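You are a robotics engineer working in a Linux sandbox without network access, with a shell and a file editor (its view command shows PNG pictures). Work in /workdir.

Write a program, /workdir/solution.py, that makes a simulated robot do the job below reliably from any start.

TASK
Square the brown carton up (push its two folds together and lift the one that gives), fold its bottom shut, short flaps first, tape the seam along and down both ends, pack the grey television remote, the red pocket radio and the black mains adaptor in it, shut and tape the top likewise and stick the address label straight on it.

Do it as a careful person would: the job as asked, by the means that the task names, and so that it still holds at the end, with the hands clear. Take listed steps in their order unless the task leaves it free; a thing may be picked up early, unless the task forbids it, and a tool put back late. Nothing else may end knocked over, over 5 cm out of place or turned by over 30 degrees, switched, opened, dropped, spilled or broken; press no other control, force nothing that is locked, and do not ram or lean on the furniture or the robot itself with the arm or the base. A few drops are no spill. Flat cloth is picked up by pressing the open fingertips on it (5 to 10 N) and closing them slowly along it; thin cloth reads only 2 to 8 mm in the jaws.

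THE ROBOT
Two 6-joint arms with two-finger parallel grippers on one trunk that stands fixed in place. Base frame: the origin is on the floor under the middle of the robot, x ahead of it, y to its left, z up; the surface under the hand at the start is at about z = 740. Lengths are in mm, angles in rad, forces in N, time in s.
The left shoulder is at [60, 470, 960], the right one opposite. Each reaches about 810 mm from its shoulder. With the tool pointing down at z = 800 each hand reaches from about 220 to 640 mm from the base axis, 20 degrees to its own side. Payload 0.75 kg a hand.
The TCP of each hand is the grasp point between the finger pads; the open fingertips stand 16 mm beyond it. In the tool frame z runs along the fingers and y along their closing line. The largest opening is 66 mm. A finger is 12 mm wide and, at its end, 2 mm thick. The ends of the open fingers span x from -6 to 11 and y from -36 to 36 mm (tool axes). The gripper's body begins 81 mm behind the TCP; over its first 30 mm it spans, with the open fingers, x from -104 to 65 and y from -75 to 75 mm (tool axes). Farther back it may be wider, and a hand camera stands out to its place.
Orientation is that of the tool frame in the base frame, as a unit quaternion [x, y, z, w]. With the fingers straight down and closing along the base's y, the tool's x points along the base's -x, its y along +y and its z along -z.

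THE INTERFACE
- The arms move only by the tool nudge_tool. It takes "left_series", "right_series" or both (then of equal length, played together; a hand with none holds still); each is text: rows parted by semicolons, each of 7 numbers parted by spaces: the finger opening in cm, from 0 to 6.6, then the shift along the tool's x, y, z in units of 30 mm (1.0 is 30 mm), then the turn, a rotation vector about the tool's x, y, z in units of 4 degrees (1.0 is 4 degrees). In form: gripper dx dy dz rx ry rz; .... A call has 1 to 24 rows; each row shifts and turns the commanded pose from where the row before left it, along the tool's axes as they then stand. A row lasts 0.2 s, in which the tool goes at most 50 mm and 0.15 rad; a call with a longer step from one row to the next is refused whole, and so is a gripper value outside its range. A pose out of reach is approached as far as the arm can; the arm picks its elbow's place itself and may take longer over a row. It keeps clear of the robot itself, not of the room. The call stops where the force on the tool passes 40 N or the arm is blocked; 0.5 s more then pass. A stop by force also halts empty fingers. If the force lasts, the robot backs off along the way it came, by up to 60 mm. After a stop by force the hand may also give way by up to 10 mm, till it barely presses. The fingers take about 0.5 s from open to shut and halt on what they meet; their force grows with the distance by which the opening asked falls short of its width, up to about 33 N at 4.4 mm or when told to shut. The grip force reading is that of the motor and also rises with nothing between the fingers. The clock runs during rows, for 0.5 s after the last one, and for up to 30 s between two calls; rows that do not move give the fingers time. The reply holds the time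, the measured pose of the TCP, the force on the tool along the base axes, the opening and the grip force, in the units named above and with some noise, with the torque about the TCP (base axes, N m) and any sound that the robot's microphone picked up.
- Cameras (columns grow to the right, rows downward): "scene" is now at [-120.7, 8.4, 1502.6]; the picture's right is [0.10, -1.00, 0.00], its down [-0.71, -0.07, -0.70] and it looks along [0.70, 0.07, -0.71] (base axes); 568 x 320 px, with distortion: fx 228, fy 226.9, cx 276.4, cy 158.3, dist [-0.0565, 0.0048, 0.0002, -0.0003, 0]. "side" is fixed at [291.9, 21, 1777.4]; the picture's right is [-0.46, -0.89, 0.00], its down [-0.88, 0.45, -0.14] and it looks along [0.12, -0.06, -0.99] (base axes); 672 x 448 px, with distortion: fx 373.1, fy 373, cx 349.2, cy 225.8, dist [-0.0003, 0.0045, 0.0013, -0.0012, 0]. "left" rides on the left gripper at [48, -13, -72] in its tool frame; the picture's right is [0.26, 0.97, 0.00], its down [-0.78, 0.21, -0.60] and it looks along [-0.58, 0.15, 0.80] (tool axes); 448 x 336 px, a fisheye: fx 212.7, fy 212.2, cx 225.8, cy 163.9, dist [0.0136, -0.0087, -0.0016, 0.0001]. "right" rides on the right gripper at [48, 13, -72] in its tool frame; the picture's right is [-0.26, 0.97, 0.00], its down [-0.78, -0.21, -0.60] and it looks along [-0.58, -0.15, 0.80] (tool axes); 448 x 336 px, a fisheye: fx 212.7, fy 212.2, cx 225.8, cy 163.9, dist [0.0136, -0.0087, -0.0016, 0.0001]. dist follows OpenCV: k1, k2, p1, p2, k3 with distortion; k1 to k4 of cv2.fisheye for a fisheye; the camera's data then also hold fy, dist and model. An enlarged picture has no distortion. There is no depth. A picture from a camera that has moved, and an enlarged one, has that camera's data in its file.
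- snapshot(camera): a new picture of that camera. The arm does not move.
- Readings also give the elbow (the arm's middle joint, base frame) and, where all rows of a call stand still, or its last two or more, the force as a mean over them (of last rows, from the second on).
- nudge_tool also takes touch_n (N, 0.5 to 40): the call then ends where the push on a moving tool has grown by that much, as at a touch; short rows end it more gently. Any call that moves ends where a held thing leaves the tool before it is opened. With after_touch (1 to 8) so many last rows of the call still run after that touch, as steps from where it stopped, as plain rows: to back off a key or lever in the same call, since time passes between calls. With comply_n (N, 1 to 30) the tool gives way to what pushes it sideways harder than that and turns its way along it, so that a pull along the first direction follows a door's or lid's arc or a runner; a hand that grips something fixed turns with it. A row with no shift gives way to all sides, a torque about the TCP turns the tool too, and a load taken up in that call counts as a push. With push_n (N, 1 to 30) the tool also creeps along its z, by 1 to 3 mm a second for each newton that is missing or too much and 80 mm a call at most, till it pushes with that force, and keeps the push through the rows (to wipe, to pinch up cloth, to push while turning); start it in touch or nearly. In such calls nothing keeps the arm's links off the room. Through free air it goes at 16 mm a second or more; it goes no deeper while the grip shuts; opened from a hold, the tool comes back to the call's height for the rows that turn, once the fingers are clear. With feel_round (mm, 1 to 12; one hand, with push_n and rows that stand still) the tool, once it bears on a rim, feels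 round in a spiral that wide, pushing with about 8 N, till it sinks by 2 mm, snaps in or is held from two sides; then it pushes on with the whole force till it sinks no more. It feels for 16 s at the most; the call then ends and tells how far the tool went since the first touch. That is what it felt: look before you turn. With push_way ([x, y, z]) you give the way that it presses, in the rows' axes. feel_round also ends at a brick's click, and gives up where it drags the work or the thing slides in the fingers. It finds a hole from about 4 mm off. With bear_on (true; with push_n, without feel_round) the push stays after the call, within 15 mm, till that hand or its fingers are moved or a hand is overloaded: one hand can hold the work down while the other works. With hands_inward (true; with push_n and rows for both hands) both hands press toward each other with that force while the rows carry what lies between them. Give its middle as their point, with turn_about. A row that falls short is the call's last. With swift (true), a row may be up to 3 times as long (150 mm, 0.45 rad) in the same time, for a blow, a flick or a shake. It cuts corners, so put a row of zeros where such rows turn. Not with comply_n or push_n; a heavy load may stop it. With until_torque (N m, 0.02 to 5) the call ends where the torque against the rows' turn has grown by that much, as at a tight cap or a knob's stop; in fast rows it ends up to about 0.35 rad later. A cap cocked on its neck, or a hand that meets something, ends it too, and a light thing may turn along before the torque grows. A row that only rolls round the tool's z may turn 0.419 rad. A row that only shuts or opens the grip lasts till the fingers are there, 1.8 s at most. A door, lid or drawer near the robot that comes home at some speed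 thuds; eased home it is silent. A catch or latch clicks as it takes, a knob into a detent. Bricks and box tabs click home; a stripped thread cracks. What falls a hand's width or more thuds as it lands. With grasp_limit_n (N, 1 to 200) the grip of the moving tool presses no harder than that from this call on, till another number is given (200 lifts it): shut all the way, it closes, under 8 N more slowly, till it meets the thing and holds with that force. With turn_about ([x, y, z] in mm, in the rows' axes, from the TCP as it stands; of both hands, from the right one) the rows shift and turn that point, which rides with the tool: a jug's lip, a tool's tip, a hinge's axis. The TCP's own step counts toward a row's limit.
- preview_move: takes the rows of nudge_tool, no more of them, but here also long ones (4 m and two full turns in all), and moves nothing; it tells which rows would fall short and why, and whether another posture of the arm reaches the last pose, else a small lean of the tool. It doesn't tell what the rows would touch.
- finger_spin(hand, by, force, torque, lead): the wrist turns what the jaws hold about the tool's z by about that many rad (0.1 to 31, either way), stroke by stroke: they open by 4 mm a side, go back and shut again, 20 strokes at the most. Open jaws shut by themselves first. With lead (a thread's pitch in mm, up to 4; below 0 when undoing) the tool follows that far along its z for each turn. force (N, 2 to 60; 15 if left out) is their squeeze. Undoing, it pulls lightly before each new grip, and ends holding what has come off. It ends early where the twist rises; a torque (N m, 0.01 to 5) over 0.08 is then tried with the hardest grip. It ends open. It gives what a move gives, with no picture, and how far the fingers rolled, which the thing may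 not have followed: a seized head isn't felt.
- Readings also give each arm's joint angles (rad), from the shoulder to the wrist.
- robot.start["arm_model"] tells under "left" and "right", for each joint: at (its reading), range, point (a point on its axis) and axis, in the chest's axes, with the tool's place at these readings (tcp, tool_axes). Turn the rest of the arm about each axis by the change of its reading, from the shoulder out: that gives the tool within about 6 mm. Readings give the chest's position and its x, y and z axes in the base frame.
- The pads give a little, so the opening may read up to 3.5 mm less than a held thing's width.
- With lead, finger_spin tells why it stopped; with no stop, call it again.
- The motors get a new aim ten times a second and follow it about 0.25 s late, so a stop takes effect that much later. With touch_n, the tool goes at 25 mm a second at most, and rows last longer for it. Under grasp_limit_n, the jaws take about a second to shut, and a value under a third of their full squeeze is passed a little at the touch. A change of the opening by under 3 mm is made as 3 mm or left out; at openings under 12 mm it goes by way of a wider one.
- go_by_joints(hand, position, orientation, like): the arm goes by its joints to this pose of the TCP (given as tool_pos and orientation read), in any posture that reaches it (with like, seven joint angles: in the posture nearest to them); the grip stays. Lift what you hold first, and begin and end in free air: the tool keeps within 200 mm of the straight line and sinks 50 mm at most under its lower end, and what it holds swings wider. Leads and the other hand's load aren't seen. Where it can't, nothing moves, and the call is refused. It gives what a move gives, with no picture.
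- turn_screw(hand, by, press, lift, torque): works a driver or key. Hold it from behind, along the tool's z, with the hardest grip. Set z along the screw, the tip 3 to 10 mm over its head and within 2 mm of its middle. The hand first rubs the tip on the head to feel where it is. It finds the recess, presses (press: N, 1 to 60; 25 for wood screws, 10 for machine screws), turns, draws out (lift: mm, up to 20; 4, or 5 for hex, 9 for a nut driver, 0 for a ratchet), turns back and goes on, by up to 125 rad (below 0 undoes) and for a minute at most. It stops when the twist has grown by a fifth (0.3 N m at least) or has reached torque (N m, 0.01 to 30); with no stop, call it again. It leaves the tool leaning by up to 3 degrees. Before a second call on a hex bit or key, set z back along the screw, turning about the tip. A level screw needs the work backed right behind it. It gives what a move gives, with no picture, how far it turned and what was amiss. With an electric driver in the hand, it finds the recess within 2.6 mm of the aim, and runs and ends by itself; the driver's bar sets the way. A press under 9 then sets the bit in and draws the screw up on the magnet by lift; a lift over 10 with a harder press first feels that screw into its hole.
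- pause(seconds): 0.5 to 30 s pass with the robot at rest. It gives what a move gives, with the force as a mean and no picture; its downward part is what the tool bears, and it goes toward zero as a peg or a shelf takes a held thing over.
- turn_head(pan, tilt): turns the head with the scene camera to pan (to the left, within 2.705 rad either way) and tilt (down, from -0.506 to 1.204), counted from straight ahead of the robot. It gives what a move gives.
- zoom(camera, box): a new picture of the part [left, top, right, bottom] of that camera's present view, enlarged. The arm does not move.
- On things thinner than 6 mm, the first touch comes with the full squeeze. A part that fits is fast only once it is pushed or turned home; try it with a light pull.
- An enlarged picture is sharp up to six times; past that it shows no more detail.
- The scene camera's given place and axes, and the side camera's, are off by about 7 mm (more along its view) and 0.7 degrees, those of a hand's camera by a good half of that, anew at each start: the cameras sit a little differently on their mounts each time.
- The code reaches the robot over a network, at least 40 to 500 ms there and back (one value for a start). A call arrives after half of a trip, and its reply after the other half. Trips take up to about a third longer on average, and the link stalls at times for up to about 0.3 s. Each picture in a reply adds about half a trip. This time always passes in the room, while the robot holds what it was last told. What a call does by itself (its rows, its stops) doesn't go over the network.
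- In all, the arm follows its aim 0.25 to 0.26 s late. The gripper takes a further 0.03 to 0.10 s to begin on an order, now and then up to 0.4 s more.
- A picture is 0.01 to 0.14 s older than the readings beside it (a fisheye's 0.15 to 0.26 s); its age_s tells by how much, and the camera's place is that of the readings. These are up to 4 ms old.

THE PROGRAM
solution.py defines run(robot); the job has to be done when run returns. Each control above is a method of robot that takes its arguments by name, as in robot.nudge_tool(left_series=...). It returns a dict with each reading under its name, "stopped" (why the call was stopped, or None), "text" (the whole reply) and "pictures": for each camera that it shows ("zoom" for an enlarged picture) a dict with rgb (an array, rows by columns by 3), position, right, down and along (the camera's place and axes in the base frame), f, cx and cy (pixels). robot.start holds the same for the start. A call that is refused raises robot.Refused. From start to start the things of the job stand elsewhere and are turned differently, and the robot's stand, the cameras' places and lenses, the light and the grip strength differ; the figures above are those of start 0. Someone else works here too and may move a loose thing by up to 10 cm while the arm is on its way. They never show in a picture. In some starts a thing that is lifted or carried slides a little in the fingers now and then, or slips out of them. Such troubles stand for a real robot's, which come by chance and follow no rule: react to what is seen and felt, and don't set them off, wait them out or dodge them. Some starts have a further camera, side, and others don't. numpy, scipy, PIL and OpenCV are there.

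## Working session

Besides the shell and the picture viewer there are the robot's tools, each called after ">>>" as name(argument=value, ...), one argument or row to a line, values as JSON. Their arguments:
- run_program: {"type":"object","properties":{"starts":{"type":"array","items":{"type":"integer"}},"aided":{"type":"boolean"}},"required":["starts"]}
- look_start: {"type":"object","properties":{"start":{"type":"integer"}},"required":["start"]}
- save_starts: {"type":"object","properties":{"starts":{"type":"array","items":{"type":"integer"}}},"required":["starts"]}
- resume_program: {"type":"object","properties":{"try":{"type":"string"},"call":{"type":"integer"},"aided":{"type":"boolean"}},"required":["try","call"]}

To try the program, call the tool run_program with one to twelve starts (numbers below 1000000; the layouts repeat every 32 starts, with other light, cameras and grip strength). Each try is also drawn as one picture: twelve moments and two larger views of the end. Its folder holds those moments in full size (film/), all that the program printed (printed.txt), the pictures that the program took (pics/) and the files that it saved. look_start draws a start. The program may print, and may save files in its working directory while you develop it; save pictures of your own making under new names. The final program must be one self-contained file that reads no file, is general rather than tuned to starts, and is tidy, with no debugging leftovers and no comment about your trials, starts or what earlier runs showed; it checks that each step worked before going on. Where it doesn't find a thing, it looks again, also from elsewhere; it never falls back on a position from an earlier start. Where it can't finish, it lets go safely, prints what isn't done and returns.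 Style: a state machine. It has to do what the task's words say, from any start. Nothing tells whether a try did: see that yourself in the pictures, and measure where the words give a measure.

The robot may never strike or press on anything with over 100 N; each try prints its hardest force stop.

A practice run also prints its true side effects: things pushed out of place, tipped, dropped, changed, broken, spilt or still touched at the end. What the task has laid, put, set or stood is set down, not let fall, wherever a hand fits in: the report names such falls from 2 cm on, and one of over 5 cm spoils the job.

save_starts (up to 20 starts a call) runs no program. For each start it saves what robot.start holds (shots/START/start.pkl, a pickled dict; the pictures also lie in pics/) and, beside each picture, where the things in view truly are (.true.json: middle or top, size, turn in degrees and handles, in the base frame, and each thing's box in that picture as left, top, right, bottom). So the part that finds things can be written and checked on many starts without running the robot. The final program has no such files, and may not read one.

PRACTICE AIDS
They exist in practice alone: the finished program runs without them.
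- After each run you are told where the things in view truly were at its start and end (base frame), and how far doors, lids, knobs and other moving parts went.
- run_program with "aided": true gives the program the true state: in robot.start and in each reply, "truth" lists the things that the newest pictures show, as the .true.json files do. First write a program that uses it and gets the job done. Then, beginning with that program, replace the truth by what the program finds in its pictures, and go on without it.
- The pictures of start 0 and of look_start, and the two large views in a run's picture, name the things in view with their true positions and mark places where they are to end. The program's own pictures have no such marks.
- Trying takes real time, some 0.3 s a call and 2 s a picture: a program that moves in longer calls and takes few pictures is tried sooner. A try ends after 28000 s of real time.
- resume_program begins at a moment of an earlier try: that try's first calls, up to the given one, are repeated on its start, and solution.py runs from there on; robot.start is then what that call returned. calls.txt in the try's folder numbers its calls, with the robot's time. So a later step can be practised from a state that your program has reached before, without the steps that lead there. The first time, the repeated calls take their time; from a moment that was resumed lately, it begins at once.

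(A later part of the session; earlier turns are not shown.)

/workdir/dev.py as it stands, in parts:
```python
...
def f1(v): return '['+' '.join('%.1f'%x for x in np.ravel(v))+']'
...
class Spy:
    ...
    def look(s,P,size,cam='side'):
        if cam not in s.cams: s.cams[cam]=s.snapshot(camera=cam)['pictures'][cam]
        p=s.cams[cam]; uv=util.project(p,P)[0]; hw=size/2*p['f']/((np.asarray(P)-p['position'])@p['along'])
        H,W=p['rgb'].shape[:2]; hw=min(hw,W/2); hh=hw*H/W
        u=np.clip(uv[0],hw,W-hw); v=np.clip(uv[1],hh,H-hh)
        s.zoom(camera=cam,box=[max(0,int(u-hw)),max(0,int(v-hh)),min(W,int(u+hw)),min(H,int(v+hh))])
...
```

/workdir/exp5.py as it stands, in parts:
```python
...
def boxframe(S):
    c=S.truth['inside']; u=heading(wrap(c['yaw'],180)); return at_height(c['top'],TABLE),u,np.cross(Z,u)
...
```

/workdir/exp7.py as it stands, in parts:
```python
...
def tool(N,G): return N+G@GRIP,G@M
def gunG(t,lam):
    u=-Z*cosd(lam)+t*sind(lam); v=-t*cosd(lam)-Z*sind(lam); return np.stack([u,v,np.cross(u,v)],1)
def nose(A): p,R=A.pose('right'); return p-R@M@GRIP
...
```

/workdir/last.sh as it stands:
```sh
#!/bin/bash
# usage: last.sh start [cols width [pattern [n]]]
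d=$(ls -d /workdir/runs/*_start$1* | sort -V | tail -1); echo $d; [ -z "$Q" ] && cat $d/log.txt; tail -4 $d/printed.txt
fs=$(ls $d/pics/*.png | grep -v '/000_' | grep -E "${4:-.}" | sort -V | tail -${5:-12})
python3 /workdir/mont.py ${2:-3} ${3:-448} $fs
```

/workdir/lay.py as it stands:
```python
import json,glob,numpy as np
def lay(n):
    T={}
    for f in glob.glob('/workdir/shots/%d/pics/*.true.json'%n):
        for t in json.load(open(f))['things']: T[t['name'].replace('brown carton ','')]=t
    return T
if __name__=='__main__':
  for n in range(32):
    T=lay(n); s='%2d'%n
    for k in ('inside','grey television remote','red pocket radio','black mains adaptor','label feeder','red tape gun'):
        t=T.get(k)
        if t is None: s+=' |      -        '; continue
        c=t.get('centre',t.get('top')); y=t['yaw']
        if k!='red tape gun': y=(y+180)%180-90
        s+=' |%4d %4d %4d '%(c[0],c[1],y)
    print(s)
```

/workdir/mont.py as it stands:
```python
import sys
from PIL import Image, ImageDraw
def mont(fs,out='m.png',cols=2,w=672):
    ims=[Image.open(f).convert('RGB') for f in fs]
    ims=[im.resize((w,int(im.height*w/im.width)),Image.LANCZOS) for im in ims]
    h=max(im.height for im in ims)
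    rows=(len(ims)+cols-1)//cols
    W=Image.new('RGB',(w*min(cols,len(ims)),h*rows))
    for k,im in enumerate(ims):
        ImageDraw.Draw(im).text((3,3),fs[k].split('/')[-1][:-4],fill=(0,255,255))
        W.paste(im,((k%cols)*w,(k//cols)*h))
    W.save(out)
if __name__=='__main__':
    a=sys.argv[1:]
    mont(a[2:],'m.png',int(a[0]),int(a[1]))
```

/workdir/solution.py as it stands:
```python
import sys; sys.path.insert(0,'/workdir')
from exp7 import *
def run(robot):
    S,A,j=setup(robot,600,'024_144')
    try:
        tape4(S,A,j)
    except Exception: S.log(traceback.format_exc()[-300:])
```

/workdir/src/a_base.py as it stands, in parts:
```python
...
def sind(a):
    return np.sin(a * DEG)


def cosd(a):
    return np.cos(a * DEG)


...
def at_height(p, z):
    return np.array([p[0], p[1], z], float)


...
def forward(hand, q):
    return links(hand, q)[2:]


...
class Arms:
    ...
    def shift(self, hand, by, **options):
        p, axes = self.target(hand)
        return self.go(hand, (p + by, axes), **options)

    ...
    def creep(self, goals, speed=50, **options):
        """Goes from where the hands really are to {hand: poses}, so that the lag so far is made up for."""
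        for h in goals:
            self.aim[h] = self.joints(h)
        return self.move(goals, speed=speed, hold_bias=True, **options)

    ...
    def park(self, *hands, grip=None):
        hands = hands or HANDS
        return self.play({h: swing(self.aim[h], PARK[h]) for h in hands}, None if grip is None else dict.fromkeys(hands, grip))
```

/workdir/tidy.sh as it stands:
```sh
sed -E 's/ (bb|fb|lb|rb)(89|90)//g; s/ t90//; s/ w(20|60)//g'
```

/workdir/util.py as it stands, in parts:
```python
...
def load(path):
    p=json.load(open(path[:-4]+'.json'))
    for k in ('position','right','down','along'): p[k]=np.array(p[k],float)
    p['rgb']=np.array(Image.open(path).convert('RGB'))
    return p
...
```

View /workdir/start0/pics/000_scene.png

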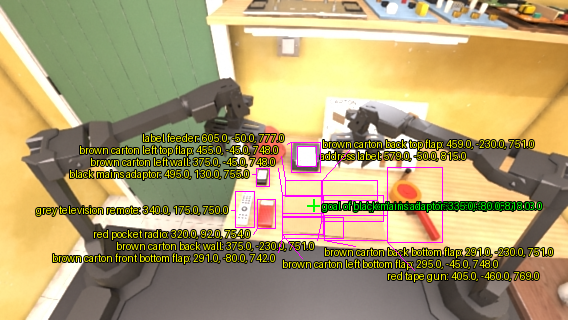

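```bash
cd /workdir; ./last.sh 13 3 448 | sh tidy.sh; ls runs; cat shots/13/pics/000_scene.true.json | python3 -c "
import json,sys
d=json.load(sys.stdin)
for t in (d if isinstance(d,list) else d.get('things',d)): print(t)"
```

```text
/workdir/runs/025_start13
     #145 heard: rip
#145 end n[106 1 9] gun c[-44 15 -10] h[49 -2 -8] |R[120 -159 1064] e[-2 -1 3] F[9 8 -2] || in[353 -176 901] y2 sq91
#146 out n[123 -3 -4] gun c[-44 14 -10] h[50 -2 -8] |R[103 -161 1050] e[1 -2 -1] F[12 11 -7] || in[355 -176 901] y2 sq91
#147 drop n[121 -1 -10] gun c[-44 14 -10] h[49 -2 -8] |R[104 -160 1043] e[-0 -1 4] F[2 -2 6] || in[355 -176 901] y2 sq91
#148 in n[120 2 -22] gun c[-44 15 -10] h[49 -1 -8] |R[105 -158 1032] e[-2 1 -0] F[-4 2 6] || in[355 -176 901] y2 sq91
#149 down n[119 -0 -39] gun c[-44 14 -10] h[50 -2 -9] |R[106 -160 1014] e[-1 -1 1] F[-0 2 7] || in[355 -176 901] y2 sq91
#150 down n[120 1 -55] gun c[-44 15 -10] h[49 -2 -9] |R[106 -159 1000] e[-1 -0 1] F[2 2 8] || in[355 -176 901] y2 sq91
[1.06 -0.29 2.95 2.54 1.17 -0.64]
#152 tilt n[124 -7 -67] gun c[-45 15 -9] h[49 -1 -8] |R[131 -162 1007] e[-2 -4 -11] F[-2 1 -16] || in[355 -176 901] y2 sq91
#153 tilt n[129 -6 -65] gun c[-45 15 -9] h[49 -1 -7] |R[156 -160 1024] e[-4 -3 -9] F[-3 -1 -14] || in[357 -176 901] y2 sq91
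#154 tilt n[130 -6 -61] gun c[-45 16 -9] h[49 -1 -7] |R[184 -161 1037] e[-3 -5 -6] F[-12 -4 -2] || in[365 -176 901] y2 sq91
#155 tilt n[133 -5 -60] gun c[-44 16 -8] h[49 -1 -6] |R[214 -159 1042] e[-4 -4 -5] F[-12 -3 -1] || in[377 -176 901] y1 sq91
     #157 heard: snap
#157 away n[171 -0 -60] gun c[-45 16 -9] h[49 -1 -7] |R[178 -155 1042] e[1 1 -5] F[13 5 -9] || in[377 -176 901] y1 sq91
#159 rise n[175 -3 45] gun c[-44 16 -8] h[49 -0 -6] |R[176 -156 1146] e[-1 0 -10] F[2 2 -13] || in[377 -176 901] y1 sq91
#162 clear n[172 -2 49] gun c[-45 15 -7] h[49 -1 -6] |R[177 -156 1151] e[-0 -0 -6] F[4 3 -8] || in[377 -176 901] y1 sq91
003_start1
004_start0
005_start13
006_start13
007_start0
007_start1
007_start13
008_start1
008_start13
009_start22
009_start29
010_start13
010_start22
010_start26
010_start29
010_start4
011_start0
011_start19
011_start7
012_start0
012_start13
012_start29
013_start0
013_start13
013_start22
014_start0
014_start13
014_start22
015_start13
015_start22
016_start13
017_start13
018_start13
019_start13
020_start13
021_start13
022_start13
023_start13
024_start13
025_start13
{'name': 'brown carton', 'centre': [383.0, -131.0, 742.0], 'size': [220.0, 91.0, 4.0], 'yaw': -88.0, 'tilt': 0, 'foot_top_z': [740.0, 743.0]}
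{'name': 'grey television remote', 'centre': [367.0, 111.0, 750.0], 'size': [44.0, 150.0, 20.0], 'yaw': -88.0, 'tilt': 0, 'foot_top_z': [740.0, 760.0], 'box': [246, 205, 260, 241]}
{'name': 'brown carton inside', 'top': [343.0, -132.0, 818.0], 'size': [208.0, 138.0], 'yaw': -88.0}
{'name': 'red pocket radio', 'centre': [323.0, 44.0, 754.0], 'size': [56.0, 105.0, 28.0], 'yaw': 89.0, 'tilt': 0, 'foot_top_z': [740.0, 768.0], 'box': [261, 218, 277, 247]}
{'name': 'black mains adaptor', 'centre': [545.0, 80.0, 755.0], 'size': [46.0, 76.0, 30.0], 'yaw': -90.0, 'tilt': 0, 'foot_top_z': [740.0, 770.0], 'box': [258, 178, 270, 195]}
{'name': 'address label', 'centre': [629.0, -100.0, 815.0], 'size': [76.0, 114.0, 0.0], 'yaw': -90.0, 'tilt': 0, 'foot_top_z': [814.0, 816.0], 'box': [296, 156, 315, 173]}
{'name': 'brown carton back wall', 'centre': [388.0, -280.0, 751.0], 'moves': 'turns', 'axis': [-1.0, -0.03, 0.0], 'pivot': [391.0, -390.0, 749.0], 'now': 178.0, 'shut_open': [90.0, 0.0], 'box': [324, 209, 386, 230]}
{'name': 'brown carton back bottom flap', 'centre': [304.0, -283.0, 751.0], 'handles': [[275.0, -320.0, 751.0]], 'moves': 'turns', 'axis': [0.03, -1.0, 0.0], 'pivot': [342.0, -282.0, 751.0], 'now': 0.0, 'shut_open': [90.0, 0.0], 'box': [328, 229, 392, 249]}
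{'name': 'brown carton front bottom flap', 'centre': [299.0, -133.0, 742.0], 'handles': [[268.0, -99.0, 742.0]], 'moves': 'turns', 'axis': [-0.03, 1.0, 0.0], 'pivot': [337.0, -132.0, 742.0], 'now': 0.0, 'shut_open': [90.0, 0.0], 'box': [288, 230, 350, 251]}
{'name': 'brown carton left wall', 'centre': [381.0, -96.0, 748.0], 'moves': 'turns', 'axis': [-1.0, -0.03, 0.0], 'pivot': [384.0, -170.0, 749.0], 'now': 2.0, 'shut_open': [90.0, 0.0], 'box': [287, 210, 328, 230]}
{'name': 'brown carton back top flap', 'centre': [471.0, -278.0, 751.0], 'handles': [[501.0, -277.0, 751.0]], 'moves': 'turns', 'axis': [-0.03, 1.0, 0.0], 'pivot': [433.0, -279.0, 751.0], 'now': 0.0, 'shut_open': [90.0, 0.0], 'box': [322, 194, 377, 209]}
{'name': 'brown carton right bottom flap', 'centre': [309.0, -318.0, 744.0], 'handles': [[278.0, -295.0, 744.0]], 'moves': 'turns', 'axis': [-0.03, 1.0, -0.03], 'pivot': [347.0, -317.0, 744.0], 'now': -0.0, 'shut_open': [90.0, 0.0]}
{'name': 'brown carton left bottom flap', 'centre': [302.0, -98.0, 748.0], 'handles': [[273.0, -123.0, 749.0]], 'moves': 'turns', 'axis': [0.03, -1.0, 0.03], 'pivot': [340.0, -97.0, 748.0], 'now': 0.0, 'shut_open': [90.0, 0.0], 'box': [288, 229, 330, 249]}
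{'name': 'brown carton front top flap', 'centre': [466.0, -128.0, 742.0], 'handles': [[496.0, -127.0, 742.0]], 'moves': 'turns', 'axis': [0.03, -1.0, 0.0], 'pivot': [428.0, -129.0, 742.0], 'now': 0.0, 'shut_open': [90.0, 0.0]}
{'name': 'brown carton left top flap', 'centre': [461.0, -93.0, 748.0], 'handles': [[491.0, -92.0, 748.0]], 'moves': 'turns', 'axis': [-0.03, 1.0, -0.03], 'pivot': [423.0, -94.0, 748.0], 'now': 0.0, 'shut_open': [90.0, 0.0], 'box': [287, 195, 323, 211]}
{'name': 'label feeder', 'centre': [655.0, -100.0, 777.0], 'size': [120.0, 118.0, 75.0], 'yaw': -90.0, 'tilt': 0, 'foot_top_z': [740.0, 815.0], 'box': [290, 152, 318, 179]}
```

View /workdir/m.png

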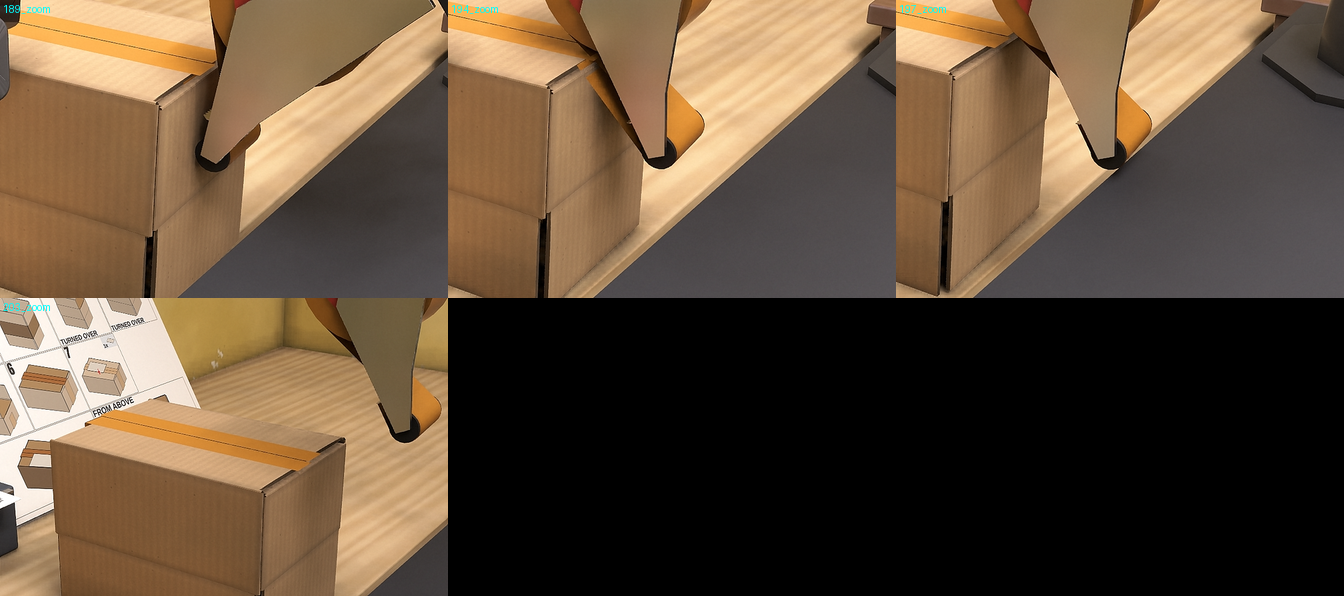

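```bash
cd /workdir; cat lib.py | head -150; python3 lay.py
```

```text
import numpy as np
from scipy.spatial.transform import Rotation as Rot
from util import *
D=np.pi/180
X,Y,Z=np.eye(3)
def unit(v): v=np.asarray(v,float); return v/np.linalg.norm(v)
def rot(axis,deg): return Rot.from_rotvec(unit(axis)*deg*D).as_matrix()
def frame(z,y):
    z=unit(z); y=np.asarray(y,float); y=unit(y-z*(y@z)); return np.stack([np.cross(y,z),y,z],1)
R0=np.array([[0,0,1.],[0,1,0],[-1,0,0]])
UP,FORE,TOOL,BEND=305.9,300.,200.,0.1974
LIM=np.array([[-3.05,3.05],[-1.81,1.22],[0.035,3.10],[-3.05,3.05],[-1.83,2.19],[-3.05,3.05]])
SH={'left':np.array([60.,470,960]),'right':np.array([60.,-470,960])}
SG={'left':np.array([-1,1,1,-1,1,-1.]),'right':np.ones(6)}
def rx(a): c,s=np.cos(a),np.sin(a); return np.array([[1,0,0],[0,c,-s],[0,s,c]])
def ry(a): c,s=np.cos(a),np.sin(a); return np.array([[c,0,s],[0,1,0],[-s,0,c]])
def rz(a): c,s=np.cos(a),np.sin(a); return np.array([[c,-s,0],[s,c,0],[0,0,1]])
def links(h,q):
    q=q*SG[h]; A=rz(q[0]); e=SH[h]+A@ry(q[1]+BEND)@Z*UP
    B=A@ry(q[1]+q[2]-np.pi/2); w=e+B@X*FORE
    R=B@rx(q[3])@ry(q[4])@rx(q[5])@R0
    return e,w,w+R[:,2]*TOOL,R
def fk(h,q): return links(h,q)[2:]
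def ik_all(h,p,R):
    w=p-R[:,2]*TOOL-SH[h]; r=np.hypot(w[0],w[1]); d=np.linalg.norm(w)
    if d>UP+FORE-1 or d<40: return []
    q0=np.arctan2(w[1],w[0])
    a=np.arctan2(r,w[2])-np.arccos((UP**2+d*d-FORE**2)/(2*UP*d))
    q1=a-BEND; q2=np.pi-np.arccos((UP**2+FORE**2-d*d)/(2*UP*FORE))+BEND
    M=(rz(q0)@ry(q1+q2-np.pi/2)).T@R@R0.T
    out=[]
    for s in (1,-1):
        q4=s*np.arccos(np.clip(M[0,0],-1,1))
        q3=np.arctan2(s*M[1,0],-s*M[2,0]); q5=np.arctan2(s*M[0,1],s*M[0,2])
        q=np.array([q0,q1,q2,q3,q4,q5])*SG[h]
        if np.all(q>LIM[:,0]) and np.all(q<LIM[:,1]): out.append(q)
    return out
def ik(h,p,R,seed=None):
    s=ik_all(h,np.asarray(p,float),R)
    if not s: return None
    if seed is None: return min(s,key=lambda q:abs(q[3]))
    return min(s,key=lambda q:np.abs(q-seed).sum())
def f1(v): return '['+' '.join('%.1f'%x for x in v)+']'
def f2(v): return '['+' '.join('%.2f'%x for x in v)+']'
def f0(v): return '['+' '.join('%.0f'%x for x in v)+']'
def watchdog(limit):
    import threading, os, time
    def kill():
        time.sleep(limit); print('WATCHDOG',flush=True); os._exit(3)
    threading.Thread(target=kill,daemon=True).start()

CAL={'left':[[0.75,0.69,0.86,0.07,1.81,-0.43],[0.82,0.71,0.84,-0.33,1.86,-0.97],[0.12,-0.15,2.07,0.88,1.42,-0.94],[0.16,-0.06,2.2,0.81,0.98,-1.67],[0.48,-0.3,2.12,-0.25,0.37,-2.18],[1.39,-0.41,2.36,-1.02,1.37,-0.13],[1.2,0.07,1.9,-0.4,1.04,0.42]],
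 'right':[[1.29,0.09,2.05,-0.71,1.47,0.67],[0.82,0.65,1.23,-0.66,1.76,-0.77],[-0.07,0.18,1.79,0.27,1.25,-1.79],[-0.36,-0.63,2.7,0.74,0.8,-1.98],[0.89,-1.07,2.67,-0.88,1.11,-1.15],[-0.28,-0.41,2.06,0.37,1.68,-0.62],[0.71,-0.39,2.55,0.93,0.39,-0.2]]}
PARK={'left':np.array([0.25,-0.3,1.85,0,1.55,0.25]),'right':np.array([-0.25,-0.3,1.85,0,1.55,-0.25])}
def axes_of(p): return np.stack([p['right'],p['down'],p['along']],1)
def placed(p,P,A): return dict(p,position=P,right=A[:,0],down=A[:,1],along=A[:,2])
def match_views(views):
    sift=cv2.SIFT_create(1200,contrastThreshold=0.02); F=[]
    for h,q,p in views:
        g=cv2.cvtColor(p['rgb'],cv2.COLOR_RGB2GRAY)
        k,des=sift.detectAndCompute(g,None)
        uv=np.array([a.pt for a in k])-0.25
        F.append((uv,np.sqrt(des/des.sum(1,keepdims=True)),rays(p,uv)))
    M=[]
    for i,(ua,da,ra) in enumerate(F):
        for j,(ub,db,rb) in enumerate(F[:i]):
            pa,pb=views[i][2],views[j][2]; t=pb['position']-pa['position']
            if np.linalg.norm(t)<20: continue
            S=da@db.T; o=np.argpartition(-S,1,1)[:,:2]; r=np.arange(len(S))
            d=np.sqrt(2-2*S[r[:,None],o].clip(max=1)); v=o[:,0]
            ok=(d[:,0]<.75*d[:,1])&(S.argmax(0)[v]==r)
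            if views[i][0]==views[j][0]: ok&=np.linalg.norm(ua-ub[v],axis=1)>4
            a,b=ra[ok],rb[v[ok]]; c=(a*b).sum(1); den=1-c*c+1e-9
            sa=(a@t-c*(b@t))/den; sb=(c*(a@t)-b@t)/den
            gap=np.linalg.norm(sa[:,None]*a-sb[:,None]*b-t,axis=1); near=np.minimum(sa,sb)
            ok=(near>120)&(np.maximum(sa,sb)<1500)&(gap<15+.14*near)
            M.append(np.c_[np.full(ok.sum(),i),np.full(ok.sum(),j),a[ok]@axes_of(pa),b[ok]@axes_of(pb)])
    return np.vstack(M)
SIG=np.r_[[1.2*D,.5*D,.7*D,3*D,3*D,3*D],[4]*3,[.5*D]*3]; SIG=np.r_[SIG,SIG,[7]*3,[.7*D]*3]
def corrected(x,h,q,p):
    if h=='scene': return p['position']+x[24:27],Rot.from_rotvec(x[27:]).as_matrix()@axes_of(p)
    y=x[:12] if h=='left' else x[12:24]
    p0,R0=fk(h,q); p1,R1=fk(h,q+y[:6])
    return p1+R1@(R0.T@(p['position']-p0)+y[6:9]),R1@Rot.from_rotvec(y[9:]).as_matrix()@R0.T@axes_of(p)
def fit_errors(views,M):
    from scipy.optimize import least_squares
    i,j=M[:,0].astype(int),M[:,1].astype(int)
    def miss(x):
        P,A=map(np.array,zip(*[corrected(x*SIG,*v) for v in views]))
        a=np.einsum('nij,nj->ni',A[i],M[:,2:5]); b=np.einsum('nij,nj->ni',A[j],M[:,5:8]); t=P[j]-P[i]
        return (np.cross(a,b)*t).sum(1)/np.sqrt((np.cross(t,a)**2).sum(1)+(np.cross(t,b)**2).sum(1))*212
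    x=np.zeros(30)
    for sc in (10,4,1.5,.6):
        for rep in range(3):
            r=miss(x); w=1/(1+(r/sc)**2)/sc**2*.25
            J=np.stack([(miss(x+e*1e-3)-r)/1e-3 for e in np.eye(30)],1)
            H=J.T@(J*w[:,None])+np.eye(30)
            x=x-np.linalg.solve(H,J.T@(w*r)+x)
    r=miss(x)
    return x*SIG,abs(r)<1,np.sqrt(np.diag(np.linalg.inv(H)))*SIG
class Bot:
    def __init__(s,robot,limit=900):
        import os,re
        watchdog(limit); s.robot=robot; s.r=robot.start; s.out=open('log.txt','w'); s.n=0
        s.start=int(re.search(r'start(\d+)',os.getcwd()).group(1))
        if 'left_tool_pos' not in s.r: s.r=robot.pause(seconds=0.5)
        f='/workdir/cal/%d.npy'%s.start
        s.x=np.load(f) if os.path.exists(f) else np.zeros(30); s.have=os.path.exists(f)
        s.qc={h:s.qread(h) for h in SH}
        s.grip={h:(66. if s.r[h+'_width']>64 else 0. if s.r[h+'_grip_force']>5 else s.r[h+'_width']) for h in SH}
        s.truth={}; s.take(s.r); s.cams={}
    def off(s,h): return s.x[:6] if h=='left' else s.x[12:18]
    def log(s,*a): print(*a,file=s.out,flush=True)
    def take(s,r):
        if 'left_tool_pos' in r: s.r=r
        for t in r.get('truth') or []: s.truth[t['name'].replace('brown carton ','')]=dict(t,t=s.r['time_s'])
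        return r
    def call(s,name,**k):
        s.n+=1; return s.take(getattr(s.robot,name)(**k))
    def qread(s,h): return np.delete(np.array(s.r[h+'_joint angles'],float),2)
    def q(s,h): return s.qread(h)+s.off(h)
    def pose(s,h): return fk(h,s.q(h))
    def cq(s,h): return s.qc[h]+s.off(h)
    def cmd(s,h): return fk(h,s.cq(h))
    def anchor(s,h): s.qc[h]=s.qread(h)
    def force(s,h): return np.array(s.r.get(h+'_mean force',s.r[h+'_ft_force']),float)
    def rep(s,tag='',hands=SH):
        t='#%d %s'%(s.n,tag)
        for h in hands:
            p,R=s.pose(h); c,C=s.cmd(h)
            t+=' | %s p%s e%s r%s F%s w%.1f/%.0f'%(h[0].upper(),f0(p),f0(p-c),f0(Rot.from_matrix(R@C.T).as_rotvec()/D),f0(s.force(h)),s.r[h+'_width'],s.r[h+'_grip_force'])
        if s.r['stopped']: t+=' STOP '+str(s.r['stopped'])[:110]
        s.log(t)
    def extra(s):
        e=[l for l in s.r['text'].split('\n') if not l.startswith(('left','right','chest','head','time_s','stopped','stops so far'))]
        if e: s.log('     #%d '%s.n+' / '.join(e)[:300])
    def carton(s,tag=''):
        T=s.truth; t='   '+tag
        if 'brown carton' in T and T['brown carton']['t']==s.r['time_s']: c=T['brown carton']; t+=' C%s yaw %s tilt %s'%(f0(c['centre']),c['yaw'],c['tilt'])
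        if 'inside' in T: t+=' in%s'%f0(T['inside']['top'])
        for n in sorted(T):
            if 'now' in T[n] and T[n]['t']==s.r['time_s']: t+=' %s=%g'%(''.join(w[0] for w in n.split()),T[n]['now']+0)
        s.log(t)
    def play(s,paths,grips=None,**opt):
        """paths: hand -> list of true joint vectors, one per row."""
        n=max(len(v) for v in paths.values()); steps=[]
        Q={h:[s.qc[h]]+[P[min(i,len(P)-1)]-s.off(h) for i in range(n)] for h,P in paths.items()}
        for i in range(n):
            k=1
            for h in Q:
 0 | 335  -80    0  | 340  175    0  | 320   92    0  | 495  130    0  | 605  -50    0  | 405 -460   10 
 1 | 437 -201   -2  | 407  142    3  | 424   43   14  | 537   67    2  |      -         |      -        
 2 | 383 -135  -13  | 343  180    9  | 372   88  -11  | 520  129   33  | 630  -31    4  |      -        
 3 | 435  -96  -13  | 417  143    5  | 316   44   35  | 553  102   -9  | 675  -85   -7  |      -        
 4 | 445 -155    7  | 452  122   -1  | 473   46  -12  | 596   50   18  |      -         | 494 -485    8 
 5 | 412 -184  -12  | 375   76    1  | 346   -6  -17  | 569   22  -32  |      -         | 448 -531    3 
 6 | 483 -220    1  | 426   89  -10  | 387  -11   28  | 614   48    1  | 705 -137   14  |      -        
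 7 | 394  -94   11  | 381  180   -6  | 326   81    3  | 565  110   -6  | 639  -38  -10  |      -        
 8 | 418 -177   14  | 369  126   -2  | 408   39   -6  | 562  104  -24  |      -         |      -        
 9 | 344 -111    7  | 340  175    0  | 357   93  -14  | 541  152  -18  | 614  -36    8  | 404 -466   13 
10 | 439 -248   22  | 456   78    4  | 383  -16   -1  | 601   52    6  |      -         |      -        
11 | 350  -91   -5  | 340  175    0  | 337   90    8  | 495  130    0  | 605  -50    0  | 405 -460   10 
12 | 426  -99    6  | 357  114   -2  | 337   37    4  | 541   74  -26  |      -         |      -        
13 | 343 -132    2  | 367  111    2  | 323   44   -1  | 545   80    0  | 655 -100    0  |      -        
14 | 393 -117    6  | 407  176    0  | 334   85   14  | 574  146   -3  |      -         | 454 -435    6 
15 | 400 -166    9  | 422  112    4  | 425   38    4  | 583   98   21  |      -         | 444 -504   17 
16 | 387 -139    3  | 366  145  -13  | 422   37  -24  | 557  111   32  |      -         | 456 -469   17 
17 | 416 -143   12  | 378  126   -1  | 431   42    8  | 572   71   -8  | 641  -91   -5  |      -        
18 | 373 -101  -14  | 340  177    1  | 368   96   -6  | 533  150  -31  | 608  -45    3  | 397 -486   18 
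19 | 374  -75  -15  | 370  162    4  | 338   87    1  | 530  140   13  | 622  -41    9  |      -        
20 | 349 -115    6  | 340  175    0  | 382   88  -27  | 502  133   -1  | 614  -41    5  |      -        
21 | 387 -285    7  | 371    7   -4  | 337  -72    5  | 515  -49  -21  |      -         |      -        
22 | 382 -157    3  | 403  121   -5  | 371   48    1  | 567   48   15  |      -         |      -        
23 | 385 -230    0  | 390   25    0  | 359  -78   10  | 545  -20    0  | 655 -200    0  |      -        
24 | 444 -142  -17  | 438  138    7  | 470   31   -6  | 625   65   16  | 682  -83    9  | 500 -515    6 
25 | 407 -170  -14  | 367  118    2  | 407   29    5  | 547  107  -13  | 648  -86    7  |      -        
26 | 419 -159    3  | 372  134   12  | 396   36    1  | 556   48   -9  |      -         | 449 -491   18 
27 | 385 -130    0  | 361  150   15  | 366   32   -7  | 527   80   -5  | 644  -95    0  |      -        
28 | 385 -130    0  | 390  125    0  | 370   42    0  | 545   80    0  |      -         |      -        
29 | 385 -130    0  | 390  125    0  | 370   42    0  | 545   80    0  | 655 -100    0  |      -        
30 | 385 -130    0  | 390  125    0  | 370   42    0  | 545   80    0  |      -         | 455 -510   10 
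31 | 385 -130    0  | 390  125    0  | 370   42    0  | 545   80    0  | 655 -100    0  | 455 -510   10 
```

```bash
cd /workdir; cat >> exp7.py <<'EOF'
def tape5(S,A,j,top=911,wall=50):
    B,u,v=boxframe(S); T=at_height(B,top); t=-u; L=113.5
    def rel(): n=nose(A)-T; return np.array([n@t,n@v,n[2]])
    def rep(tag,h=['right']): S.rep('%s n%s'%(tag,f0(rel())),h)
    def to(tag,*pts,loop=True,speed=50):
        g=[tool(T+s*t+z*Z,gunG(t,lam)) for s,z,lam in pts]
        A.creep({'right':g},speed=speed,spin=25) if loop else A.go('right',*g,speed=speed,spin=25,hold_bias=True)
        rep(tag)
    rep('begin',HANDS); A.shift('left',-15*Z,hold_bias=True); rep('pin',HANDS)
    to('end',(L-5,3,-50),loop=False)
    for extra in (8,16,24):
        to('out',(L+extra,-3,-55),loop=False)
        if rel()[2]<1: break
    s=rel()[0]
    to('drop',(s-2,-10,-58)); to('in',(L-4,-14,-58)); to('down',(L-4,-30,-58),loop=False); to('down',(L-4,-wall,-58),loop=False); S.look(nose(A),300); rep('x',HANDS)
    for lam in (-48,-40,-33,-26):
        to('tilt',(L-4+max(0,25*sind(lam+90)-11*cosd(lam+90)-12),-wall,lam),loop=False)
        if 'snap' in A.reply['text']: break
    S.look(nose(A),300)
    A.shift('right',40*t,speed=50); rep('away'); S.look(nose(A),300); A.shift('right',110*Z); rep('rise'); A.shift('left',90*Z); A.park('left'); rep('clear'); S.look(T,400)
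EOF
sed -i 's/tape4/tape5/' solution.py
```

```text
(no output)
```

>>> resume_program(
  try="024_start13",
  call=144,
  aided=true,
)

```text
start 13: the program ran to its end; ended at 255 s after 21 calls; force stops 0; side effects: parcel gun is still touched; picture: runs/026_start13/film.png
truly, at the start (base frame, mm): brown carton middle [383.0, -131.0, 742.0], turned -88.0 degrees; grey television remote middle [367.0, 111.0, 750.0], turned -88.0 degrees; brown carton inside top [343.0, -132.0, 818.0], turned -88.0 degrees; red pocket radio middle [323.0, 44.0, 754.0], turned 89.0 degrees; black mains adaptor middle [545.0, 80.0, 755.0], turned -90.0 degrees; address label middle [629.0, -100.0, 815.0], turned -90.0 degrees; brown carton back wall middle [388.0, -280.0, 751.0], turned to 178.0 degrees (shut 90.0, open 0.0); brown carton back bottom flap middle [304.0, -283.0, 751.0], turned to 0.0 degrees (shut 90.0, open 0.0); brown carton front bottom flap middle [299.0, -133.0, 742.0], turned to 0.0 degrees (shut 90.0, open 0.0); brown carton left wall middle [381.0, -96.0, 748.0], turned to 2.0 degrees (shut 90.0, open 0.0); brown carton back top flap middle [471.0, -278.0, 751.0], turned to 0.0 degrees (shut 90.0, open 0.0); brown carton right bottom flap middle [309.0, -318.0, 744.0], turned to -0.0 degrees (shut 90.0, open 0.0); brown carton left bottom flap middle [302.0, -98.0, 748.0], turned to 0.0 degrees (shut 90.0, open 0.0); brown carton front top flap middle [466.0, -128.0, 742.0], turned to 0.0 degrees (shut 90.0, open 0.0); brown carton left top flap middle [461.0, -93.0, 748.0], turned to 0.0 degrees (shut 90.0, open 0.0); label feeder middle [655.0, -100.0, 777.0], turned -90.0 degrees
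truly, at the end (base frame, mm): brown carton middle [357.0, -99.0, 861.0], turned -176.0 degrees; grey television remote middle [367.0, 111.0, 750.0], turned -88.0 degrees; brown carton inside top [362.0, -176.0, 901.0], turned -176.0 degrees; red pocket radio middle [319.0, 57.0, 754.0], turned 92.0 degrees; black mains adaptor middle [545.0, 80.0, 755.0], turned -90.0 degrees; address label middle [629.0, -100.0, 815.0], turned -90.0 degrees; red tape gun middle [180.0, -182.0, 1114.0], turned -3.0 degrees; brown carton right bottom flap middle [290.0, -180.0, 903.0], turned to 89.8 degrees (shut 90.0, open 0.0); brown carton right wall middle [252.0, -183.0, 861.0], turned to 91.0 degrees (shut 90.0, open 0.0); brown carton front bottom flap middle [360.0, -138.0, 907.0], turned to 90.1 degrees (shut 90.0, open 0.0); brown carton back bottom flap middle [367.0, -214.0, 907.0], turned to 89.6 degrees (shut 90.0, open 0.0); brown carton back wall middle [370.0, -253.0, 861.0], turned to 89.0 degrees (shut 90.0, open 0.0); brown carton left bottom flap middle [437.0, -172.0, 903.0], turned to 89.8 degrees (shut 90.0, open 0.0); brown carton right top flap middle [252.0, -183.0, 782.0], turned to 0.1 degrees (shut 90.0, open 0.0); brown carton front top flap middle [357.0, -100.0, 778.0], turned to 0.2 degrees (shut 90.0, open 0.0); brown carton left wall middle [475.0, -169.0, 861.0], turned to 91.0 degrees (shut 90.0, open 0.0)
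truly, parts that move: brown carton back wall turns from 90 (shut) to 0 (open) degrees: 178 at the start, 89 to 178 on the way, 89 at the end; brown carton back bottom flap turns from 90 (shut) to 0 (open) degrees: 0 at the start, 0 to 89.7 on the way, 89.6 at the end; brown carton front bottom flap turns from 90 (shut) to 0 (open) degrees: 0 at the start, 0 to 90.2 on the way, 90.1 at the end; brown carton left wall turns from 90 (shut) to 0 (open) degrees: 2 at the start, 2 to 91 on the way, 91 at the end; brown carton back top flap turns from 90 (shut) to 0 (open) degrees: 0 at the start, 0 to 0 on the way, 0 at the end; brown carton right bottom flap turns from 90 (shut) to 0 (open) degrees: -0 at the start, -0 to 89.9 on the way, 89.8 at the end; brown carton left bottom flap turns from 90 (shut) to 0 (open) degrees: 0 at the start, 0 to 89.9 on the way, 89.8 at the end; brown carton front top flap turns from 90 (shut) to 0 (open) degrees: 0 at the start, -0.1 to 0.2 on the way, 0.2 at the end
```

```bash
cd /workdir; ./last.sh 13 4 336 | sh tidy.sh
```

```text
/workdir/runs/026_start13
#144 begin n[68 -0 10] |L[396 -112 917] e[1 -1 14] F[4 -5 0] |R[168 -161 1073] e[0 -3 4] F[11 4 0] || in[353 -176 901] y2 sq91
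#145 pin n[68 0 10] |L[397 -114 915] e[2 -3 27] F[4 -7 6] |R[167 -160 1073] e[-1 -2 4] F[11 5 0] || in[353 -176 901] y2 sq91
     #146 heard: rip
#146 end n[105 -1 10] |R[121 -160 1065] e[-0 -2 4] F[9 8 -2] || in[353 -176 901] y2 sq91
#147 out n[122 0 2] |R[96 -161 1049] e[-0 -2 5] F[3 -0 3] || in[353 -176 901] y2 sq91
#148 out n[130 -1 -5] |R[89 -159 1043] e[0 -0 -1] F[10 13 -8] || in[353 -176 901] y2 sq91
#149 drop n[130 -2 -7] |R[81 -163 1033] e[-2 -3 3] F[2 -1 8] || in[353 -176 901] y2 sq91
#150 in n[114 -4 -21] |R[98 -161 1019] e[-3 -2 -6] F[-11 -10 -2] || in[360 -176 901] y3 sq91
#151 down n[113 3 -32] |R[99 -158 1009] e[-2 1 -1] F[-2 1 6] || in[361 -177 901] y3 sq91
#152 down n[113 4 -53] |R[100 -157 989] e[-1 2 -0] F[1 1 8] || in[361 -177 901] y3 sq91
#153 x n[113 4 -53] |L[396 -113 913] e[1 -2 24] F[1 -2 3] |R[100 -157 989] e[-1 2 -0] F[1 1 8] || in[361 -177 901] y3 sq91
#154 tilt n[112 -6 -62] |R[125 -161 1001] e[-0 -3 -11] F[-1 0 -19] || in[361 -177 901] y3 sq91
#155 tilt n[115 -6 -63] |R[146 -160 1015] e[-2 -3 -11] F[-1 0 -18] || in[361 -177 901] y3 sq91
#156 tilt n[121 -6 -63] |R[162 -159 1026] e[-4 -3 -11] F[-6 1 -12] || in[362 -176 901] y4 sq91
#157 tilt n[124 -5 -55] |R[179 -159 1040] e[-6 -3 -5] F[-13 -4 -2] || in[363 -176 901] y4 sq91
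#159 away n[159 -1 -55] |R[144 -156 1041] e[-1 1 -4] F[13 9 -9] || in[363 -177 901] y4 sq91
#161 rise n[160 -4 47] |R[145 -158 1143] e[0 -1 -12] F[3 0 -13] || in[363 -177 901] y4 sq91
#164 clear n[157 -4 52] |R[146 -158 1147] e[1 -1 -8] F[3 5 -8] || in[362 -176 901] y4 sq91
```

View /workdir/m.png

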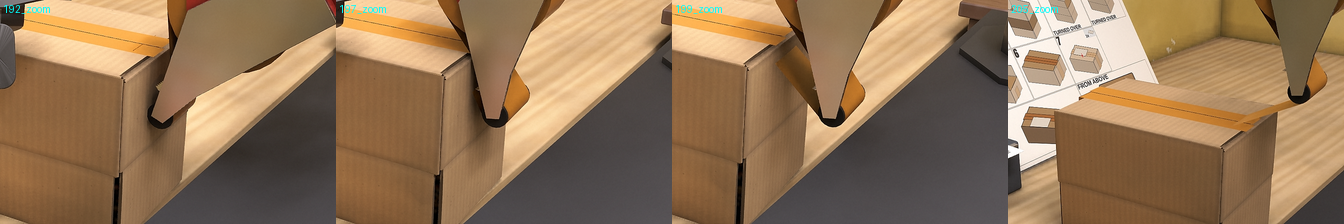

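```bash
cd /workdir; sed -i "s/A.shift('left',-15\*Z,hold_bias=True)/A.shift('left',-45*Z,hold_bias=True)/; s/A.shift('left',90\*Z); A.park('left'); rep('clear'); S.look(T,400)$/A.shift('left',140*Z); A.park('left'); rep('clear'); S.look(T,400)/" exp7.py
```

```text
(no output)
```

>>> resume_program(
  try="024_start13",
  call=144,
  aided=true,
)

```text
start 13: the program ran to its end; ended at 252 s after 18 calls; force stops 0; side effects: parcel gun is still touched; picture: runs/027_start13/film.png
truly, at the start (base frame, mm): brown carton middle [383.0, -131.0, 742.0], turned -88.0 degrees; grey television remote middle [367.0, 111.0, 750.0], turned -88.0 degrees; brown carton inside top [343.0, -132.0, 818.0], turned -88.0 degrees; red pocket radio middle [323.0, 44.0, 754.0], turned 89.0 degrees; black mains adaptor middle [545.0, 80.0, 755.0], turned -90.0 degrees; address label middle [629.0, -100.0, 815.0], turned -90.0 degrees; brown carton back wall middle [388.0, -280.0, 751.0], turned to 178.0 degrees (shut 90.0, open 0.0); brown carton back bottom flap middle [304.0, -283.0, 751.0], turned to 0.0 degrees (shut 90.0, open 0.0); brown carton front bottom flap middle [299.0, -133.0, 742.0], turned to 0.0 degrees (shut 90.0, open 0.0); brown carton left wall middle [381.0, -96.0, 748.0], turned to 2.0 degrees (shut 90.0, open 0.0); brown carton back top flap middle [471.0, -278.0, 751.0], turned to 0.0 degrees (shut 90.0, open 0.0); brown carton right bottom flap middle [309.0, -318.0, 744.0], turned to -0.0 degrees (shut 90.0, open 0.0); brown carton left bottom flap middle [302.0, -98.0, 748.0], turned to 0.0 degrees (shut 90.0, open 0.0); brown carton front top flap middle [466.0, -128.0, 742.0], turned to 0.0 degrees (shut 90.0, open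 0.0); brown carton left top flap middle [461.0, -93.0, 748.0], turned to 0.0 degrees (shut 90.0, open 0.0); label feeder middle [655.0, -100.0, 777.0], turned -90.0 degrees
truly, at the end (base frame, mm): brown carton middle [350.0, -98.0, 861.0], turned -176.0 degrees; grey television remote middle [367.0, 111.0, 750.0], turned -88.0 degrees; brown carton inside top [355.0, -174.0, 901.0], turned -176.0 degrees; red pocket radio middle [319.0, 57.0, 754.0], turned 92.0 degrees; black mains adaptor middle [545.0, 80.0, 755.0], turned -90.0 degrees; address label middle [629.0, -100.0, 815.0], turned -90.0 degrees; red tape gun middle [147.0, -182.0, 1104.0], turned -1.0 degrees; brown carton right bottom flap middle [283.0, -179.0, 903.0], turned to 89.8 degrees (shut 90.0, open 0.0); brown carton right wall middle [245.0, -182.0, 861.0], turned to 90.9 degrees (shut 90.0, open 0.0); brown carton front bottom flap middle [352.0, -136.0, 907.0], turned to 90.2 degrees (shut 90.0, open 0.0); brown carton back bottom flap middle [360.0, -213.0, 907.0], turned to 89.6 degrees (shut 90.0, open 0.0); brown carton right top flap middle [245.0, -182.0, 782.0], turned to 0.1 degrees (shut 90.0, open 0.0); brown carton back wall middle [363.0, -251.0, 861.0], turned to 89.1 degrees (shut 90.0, open 0.0); brown carton left bottom flap middle [430.0, -170.0, 903.0], turned to 89.8 degrees (shut 90.0, open 0.0); brown carton front top flap middle [350.0, -98.0, 778.0], turned to 0.9 degrees (shut 90.0, open 0.0); brown carton back top flap middle [363.0, -251.0, 778.0], turned to 0.2 degrees (shut 90.0, open 0.0)
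truly, parts that move: brown carton back wall turns from 90 (shut) to 0 (open) degrees: 178 at the start, 89 to 178 on the way, 89.1 at the end; brown carton back bottom flap turns from 90 (shut) to 0 (open) degrees: 0 at the start, 0 to 89.7 on the way, 89.6 at the end; brown carton front bottom flap turns from 90 (shut) to 0 (open) degrees: 0 at the start, 0 to 90.2 on the way, 90.2 at the end; brown carton left wall turns from 90 (shut) to 0 (open) degrees: 2 at the start, 2 to 91 on the way, 90.9 at the end; brown carton back top flap turns from 90 (shut) to 0 (open) degrees: 0 at the start, 0 to 0.2 on the way, 0.2 at the end; brown carton right bottom flap turns from 90 (shut) to 0 (open) degrees: -0 at the start, -0 to 89.9 on the way, 89.8 at the end; brown carton left bottom flap turns from 90 (shut) to 0 (open) degrees: 0 at the start, 0 to 89.9 on the way, 89.8 at the end; brown carton front top flap turns from 90 (shut) to 0 (open) degrees: 0 at the start, -6 to 0.9 on the way, 0.9 at the end
```

```bash
cd /workdir; ./last.sh 13 4 336 | sh tidy.sh
```

```text
/workdir/runs/027_start13
#144 begin n[68 -0 10] |L[396 -112 917] e[1 -1 14] F[4 -5 0] |R[168 -161 1073] e[0 -3 4] F[11 4 0] || in[353 -176 901] y2 sq91
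#145 pin n[68 -0 9] |L[398 -120 911] e[3 -9 52] F[0 -4 17] |R[168 -160 1072] e[-0 -2 4] F[10 5 -0] || in[354 -184 901] y2 sq91 ft-6
     #146 heard: rip
#146 end n[104 -0 9] |R[122 -160 1064] e[0 -2 3] F[10 9 -2] || in[354 -184 901] y2 sq91 ft-6
#147 out n[122 -0 0] |R[96 -161 1047] e[-1 -2 3] F[4 2 1] || in[354 -184 901] y2 sq91 ft-6
#148 drop n[121 -2 -12] |R[90 -160 1028] e[-0 -0 -1] F[2 -0 7] || in[354 -184 901] y2 sq91 ft-6
     #149 heard: rip
#149 in n[117 1 -18] |R[96 -160 1024] e[-5 -2 -1] F[-8 -1 5] || in[356 -185 901] y3 sq91 ft-6
#150 down n[117 2 -32] |R[96 -159 1010] e[-5 -0 1] F[-4 1 7] || in[356 -185 901] y3 sq91 ft-5
#151 down n[117 3 -53] |R[97 -159 991] e[-4 0 1] F[-2 3 8] || in[356 -185 901] y3 sq91 ft-5
#152 x n[117 3 -53] |L[398 -121 912] e[3 -10 53] F[-1 0 14] |R[97 -159 991] e[-4 0 1] F[-2 3 8] || in[356 -185 901] y3 sq91 ft-5
#153 tilt n[117 -5 -62] |R[121 -160 1001] e[-4 -2 -10] F[-1 0 -20] || in[356 -185 901] y3 sq91 ft-5
     #154 heard: snap
#154 tilt n[120 -6 -63] |R[143 -161 1016] e[-5 -4 -11] F[-4 1 -16] || in[356 -185 901] y3 sq91 ft-5
#156 away n[153 -1 -56] |R[107 -158 1022] e[-1 0 -5] F[10 10 -11] || in[356 -185 901] y3 sq91 ft-5
#158 rise n[154 -3 46] |R[106 -159 1124] e[-1 -0 -12] F[4 2 -13] || in[356 -185 901] y3 sq91 ft-5
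#161 clear n[152 -2 52] |R[107 -159 1129] e[-1 -0 -8] F[3 4 -7] || in[355 -174 901] y4 sq91
```

View /workdir/m.png

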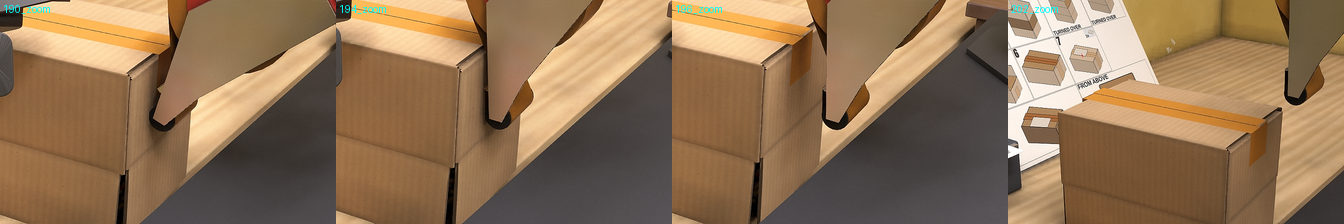

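```bash
cd /workdir; cat > fitlag.py <<'EOF'
from dev import *
D=[]
for f in sorted(glob.glob('lag/*.pkl')):
    with open(f,'rb') as fh:
        for _ in range(5000):
            try: D.append(pickle.load(fh)+(f,))
            except EOFError: break
print(len(D))
def jac(h,q):
    p,R=forward(h,q); J=np.zeros((6,6))
    for j in range(6):
        p1,R1=forward(h,q+1e-5*np.eye(6)[j]); J[:3,j]=(p1-p)/1e-5/1000; J[3:,j]=Rotation.from_matrix(R1@R.T).as_rotvec()/1e-5
    return J
Am=[];b=[];rows=[]
for h,p,before,after,n,F,f in D:
    dq=p[-1]-after; J=jac(h,after)
    if abs(after[4])<.4 or after[2]<.5 or abs(dq).max()>.3: continue
    Am.append(np.linalg.inv(J.T)[:3]*dq); b.append(-np.array(F)); 
    k=max(0,len(p)-3); rows.append((h,dq,after-before,p[-1]-p[k],after,f))
Am=np.vstack(Am); b=np.concatenate(b); w=np.ones(len(b))
for it in range(10):
    K=np.linalg.lstsq(Am*w[:,None],b*w,rcond=None)[0]; r=Am@K-b; w=1/np.sqrt(1+(r/1.5)**2)
print('K',f1(K),'res',np.percentile(abs(r),[50,90]),'b',b.std())
for j in range(6):
  for h in HANDS:
    t=''
    for s in (1,-1):
        v=np.array([r[1][j] for r in rows if r[0]==h and s*r[2][j]>.08 and s*r[3][j]>.01])
        t+='  %+d n%d %s'%(s,len(v),f1(np.percentile(v,[10,50,90])*1000) if len(v) else '')
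    print(j,h,t)
EOF
python3 fitlag.py
```

```text
200
K [43.7 127.2 84.6 -36.0 -61.4 13.9] res [3.28986535 8.93714438] b 9.472462098026762
0 left   +1 n3 [12.2 20.9 25.4]  -1 n13 [-23.8 11.6 17.7]
0 right   +1 n33 [-8.2 1.6 8.2]  -1 n28 [-12.3 -3.3 6.5]
1 left   +1 n3 [-2.5 -0.0 4.2]  -1 n13 [-53.9 -40.3 -30.3]
1 right   +1 n29 [-3.8 7.0 21.8]  -1 n47 [-39.8 -18.0 -4.2]
2 left   +1 n14 [-19.1 -13.6 3.6]  -1 n14 [-55.8 -38.1 -26.1]
2 right   +1 n51 [-4.4 3.7 13.0]  -1 n30 [-27.2 -19.2 -12.1]
3 left   +1 n5 [-9.0 -0.5 11.6]  -1 n1 [-0.2 -0.2 -0.2]
3 right   +1 n42 [-11.1 0.9 15.9]  -1 n28 [-23.2 -2.9 8.3]
4 left   +1 n18 [13.4 28.5 36.0]  -1 n8 [11.7 18.2 19.5]
4 right   +1 n27 [-7.2 5.7 11.4]  -1 n49 [-14.4 -6.8 1.1]
5 left   +1 n11 [15.0 20.0 26.0]  -1 n8 [-8.6 -1.0 13.9]
5 right   +1 n36 [-10.4 7.7 27.4]  -1 n51 [-18.1 -4.2 66.4]
```

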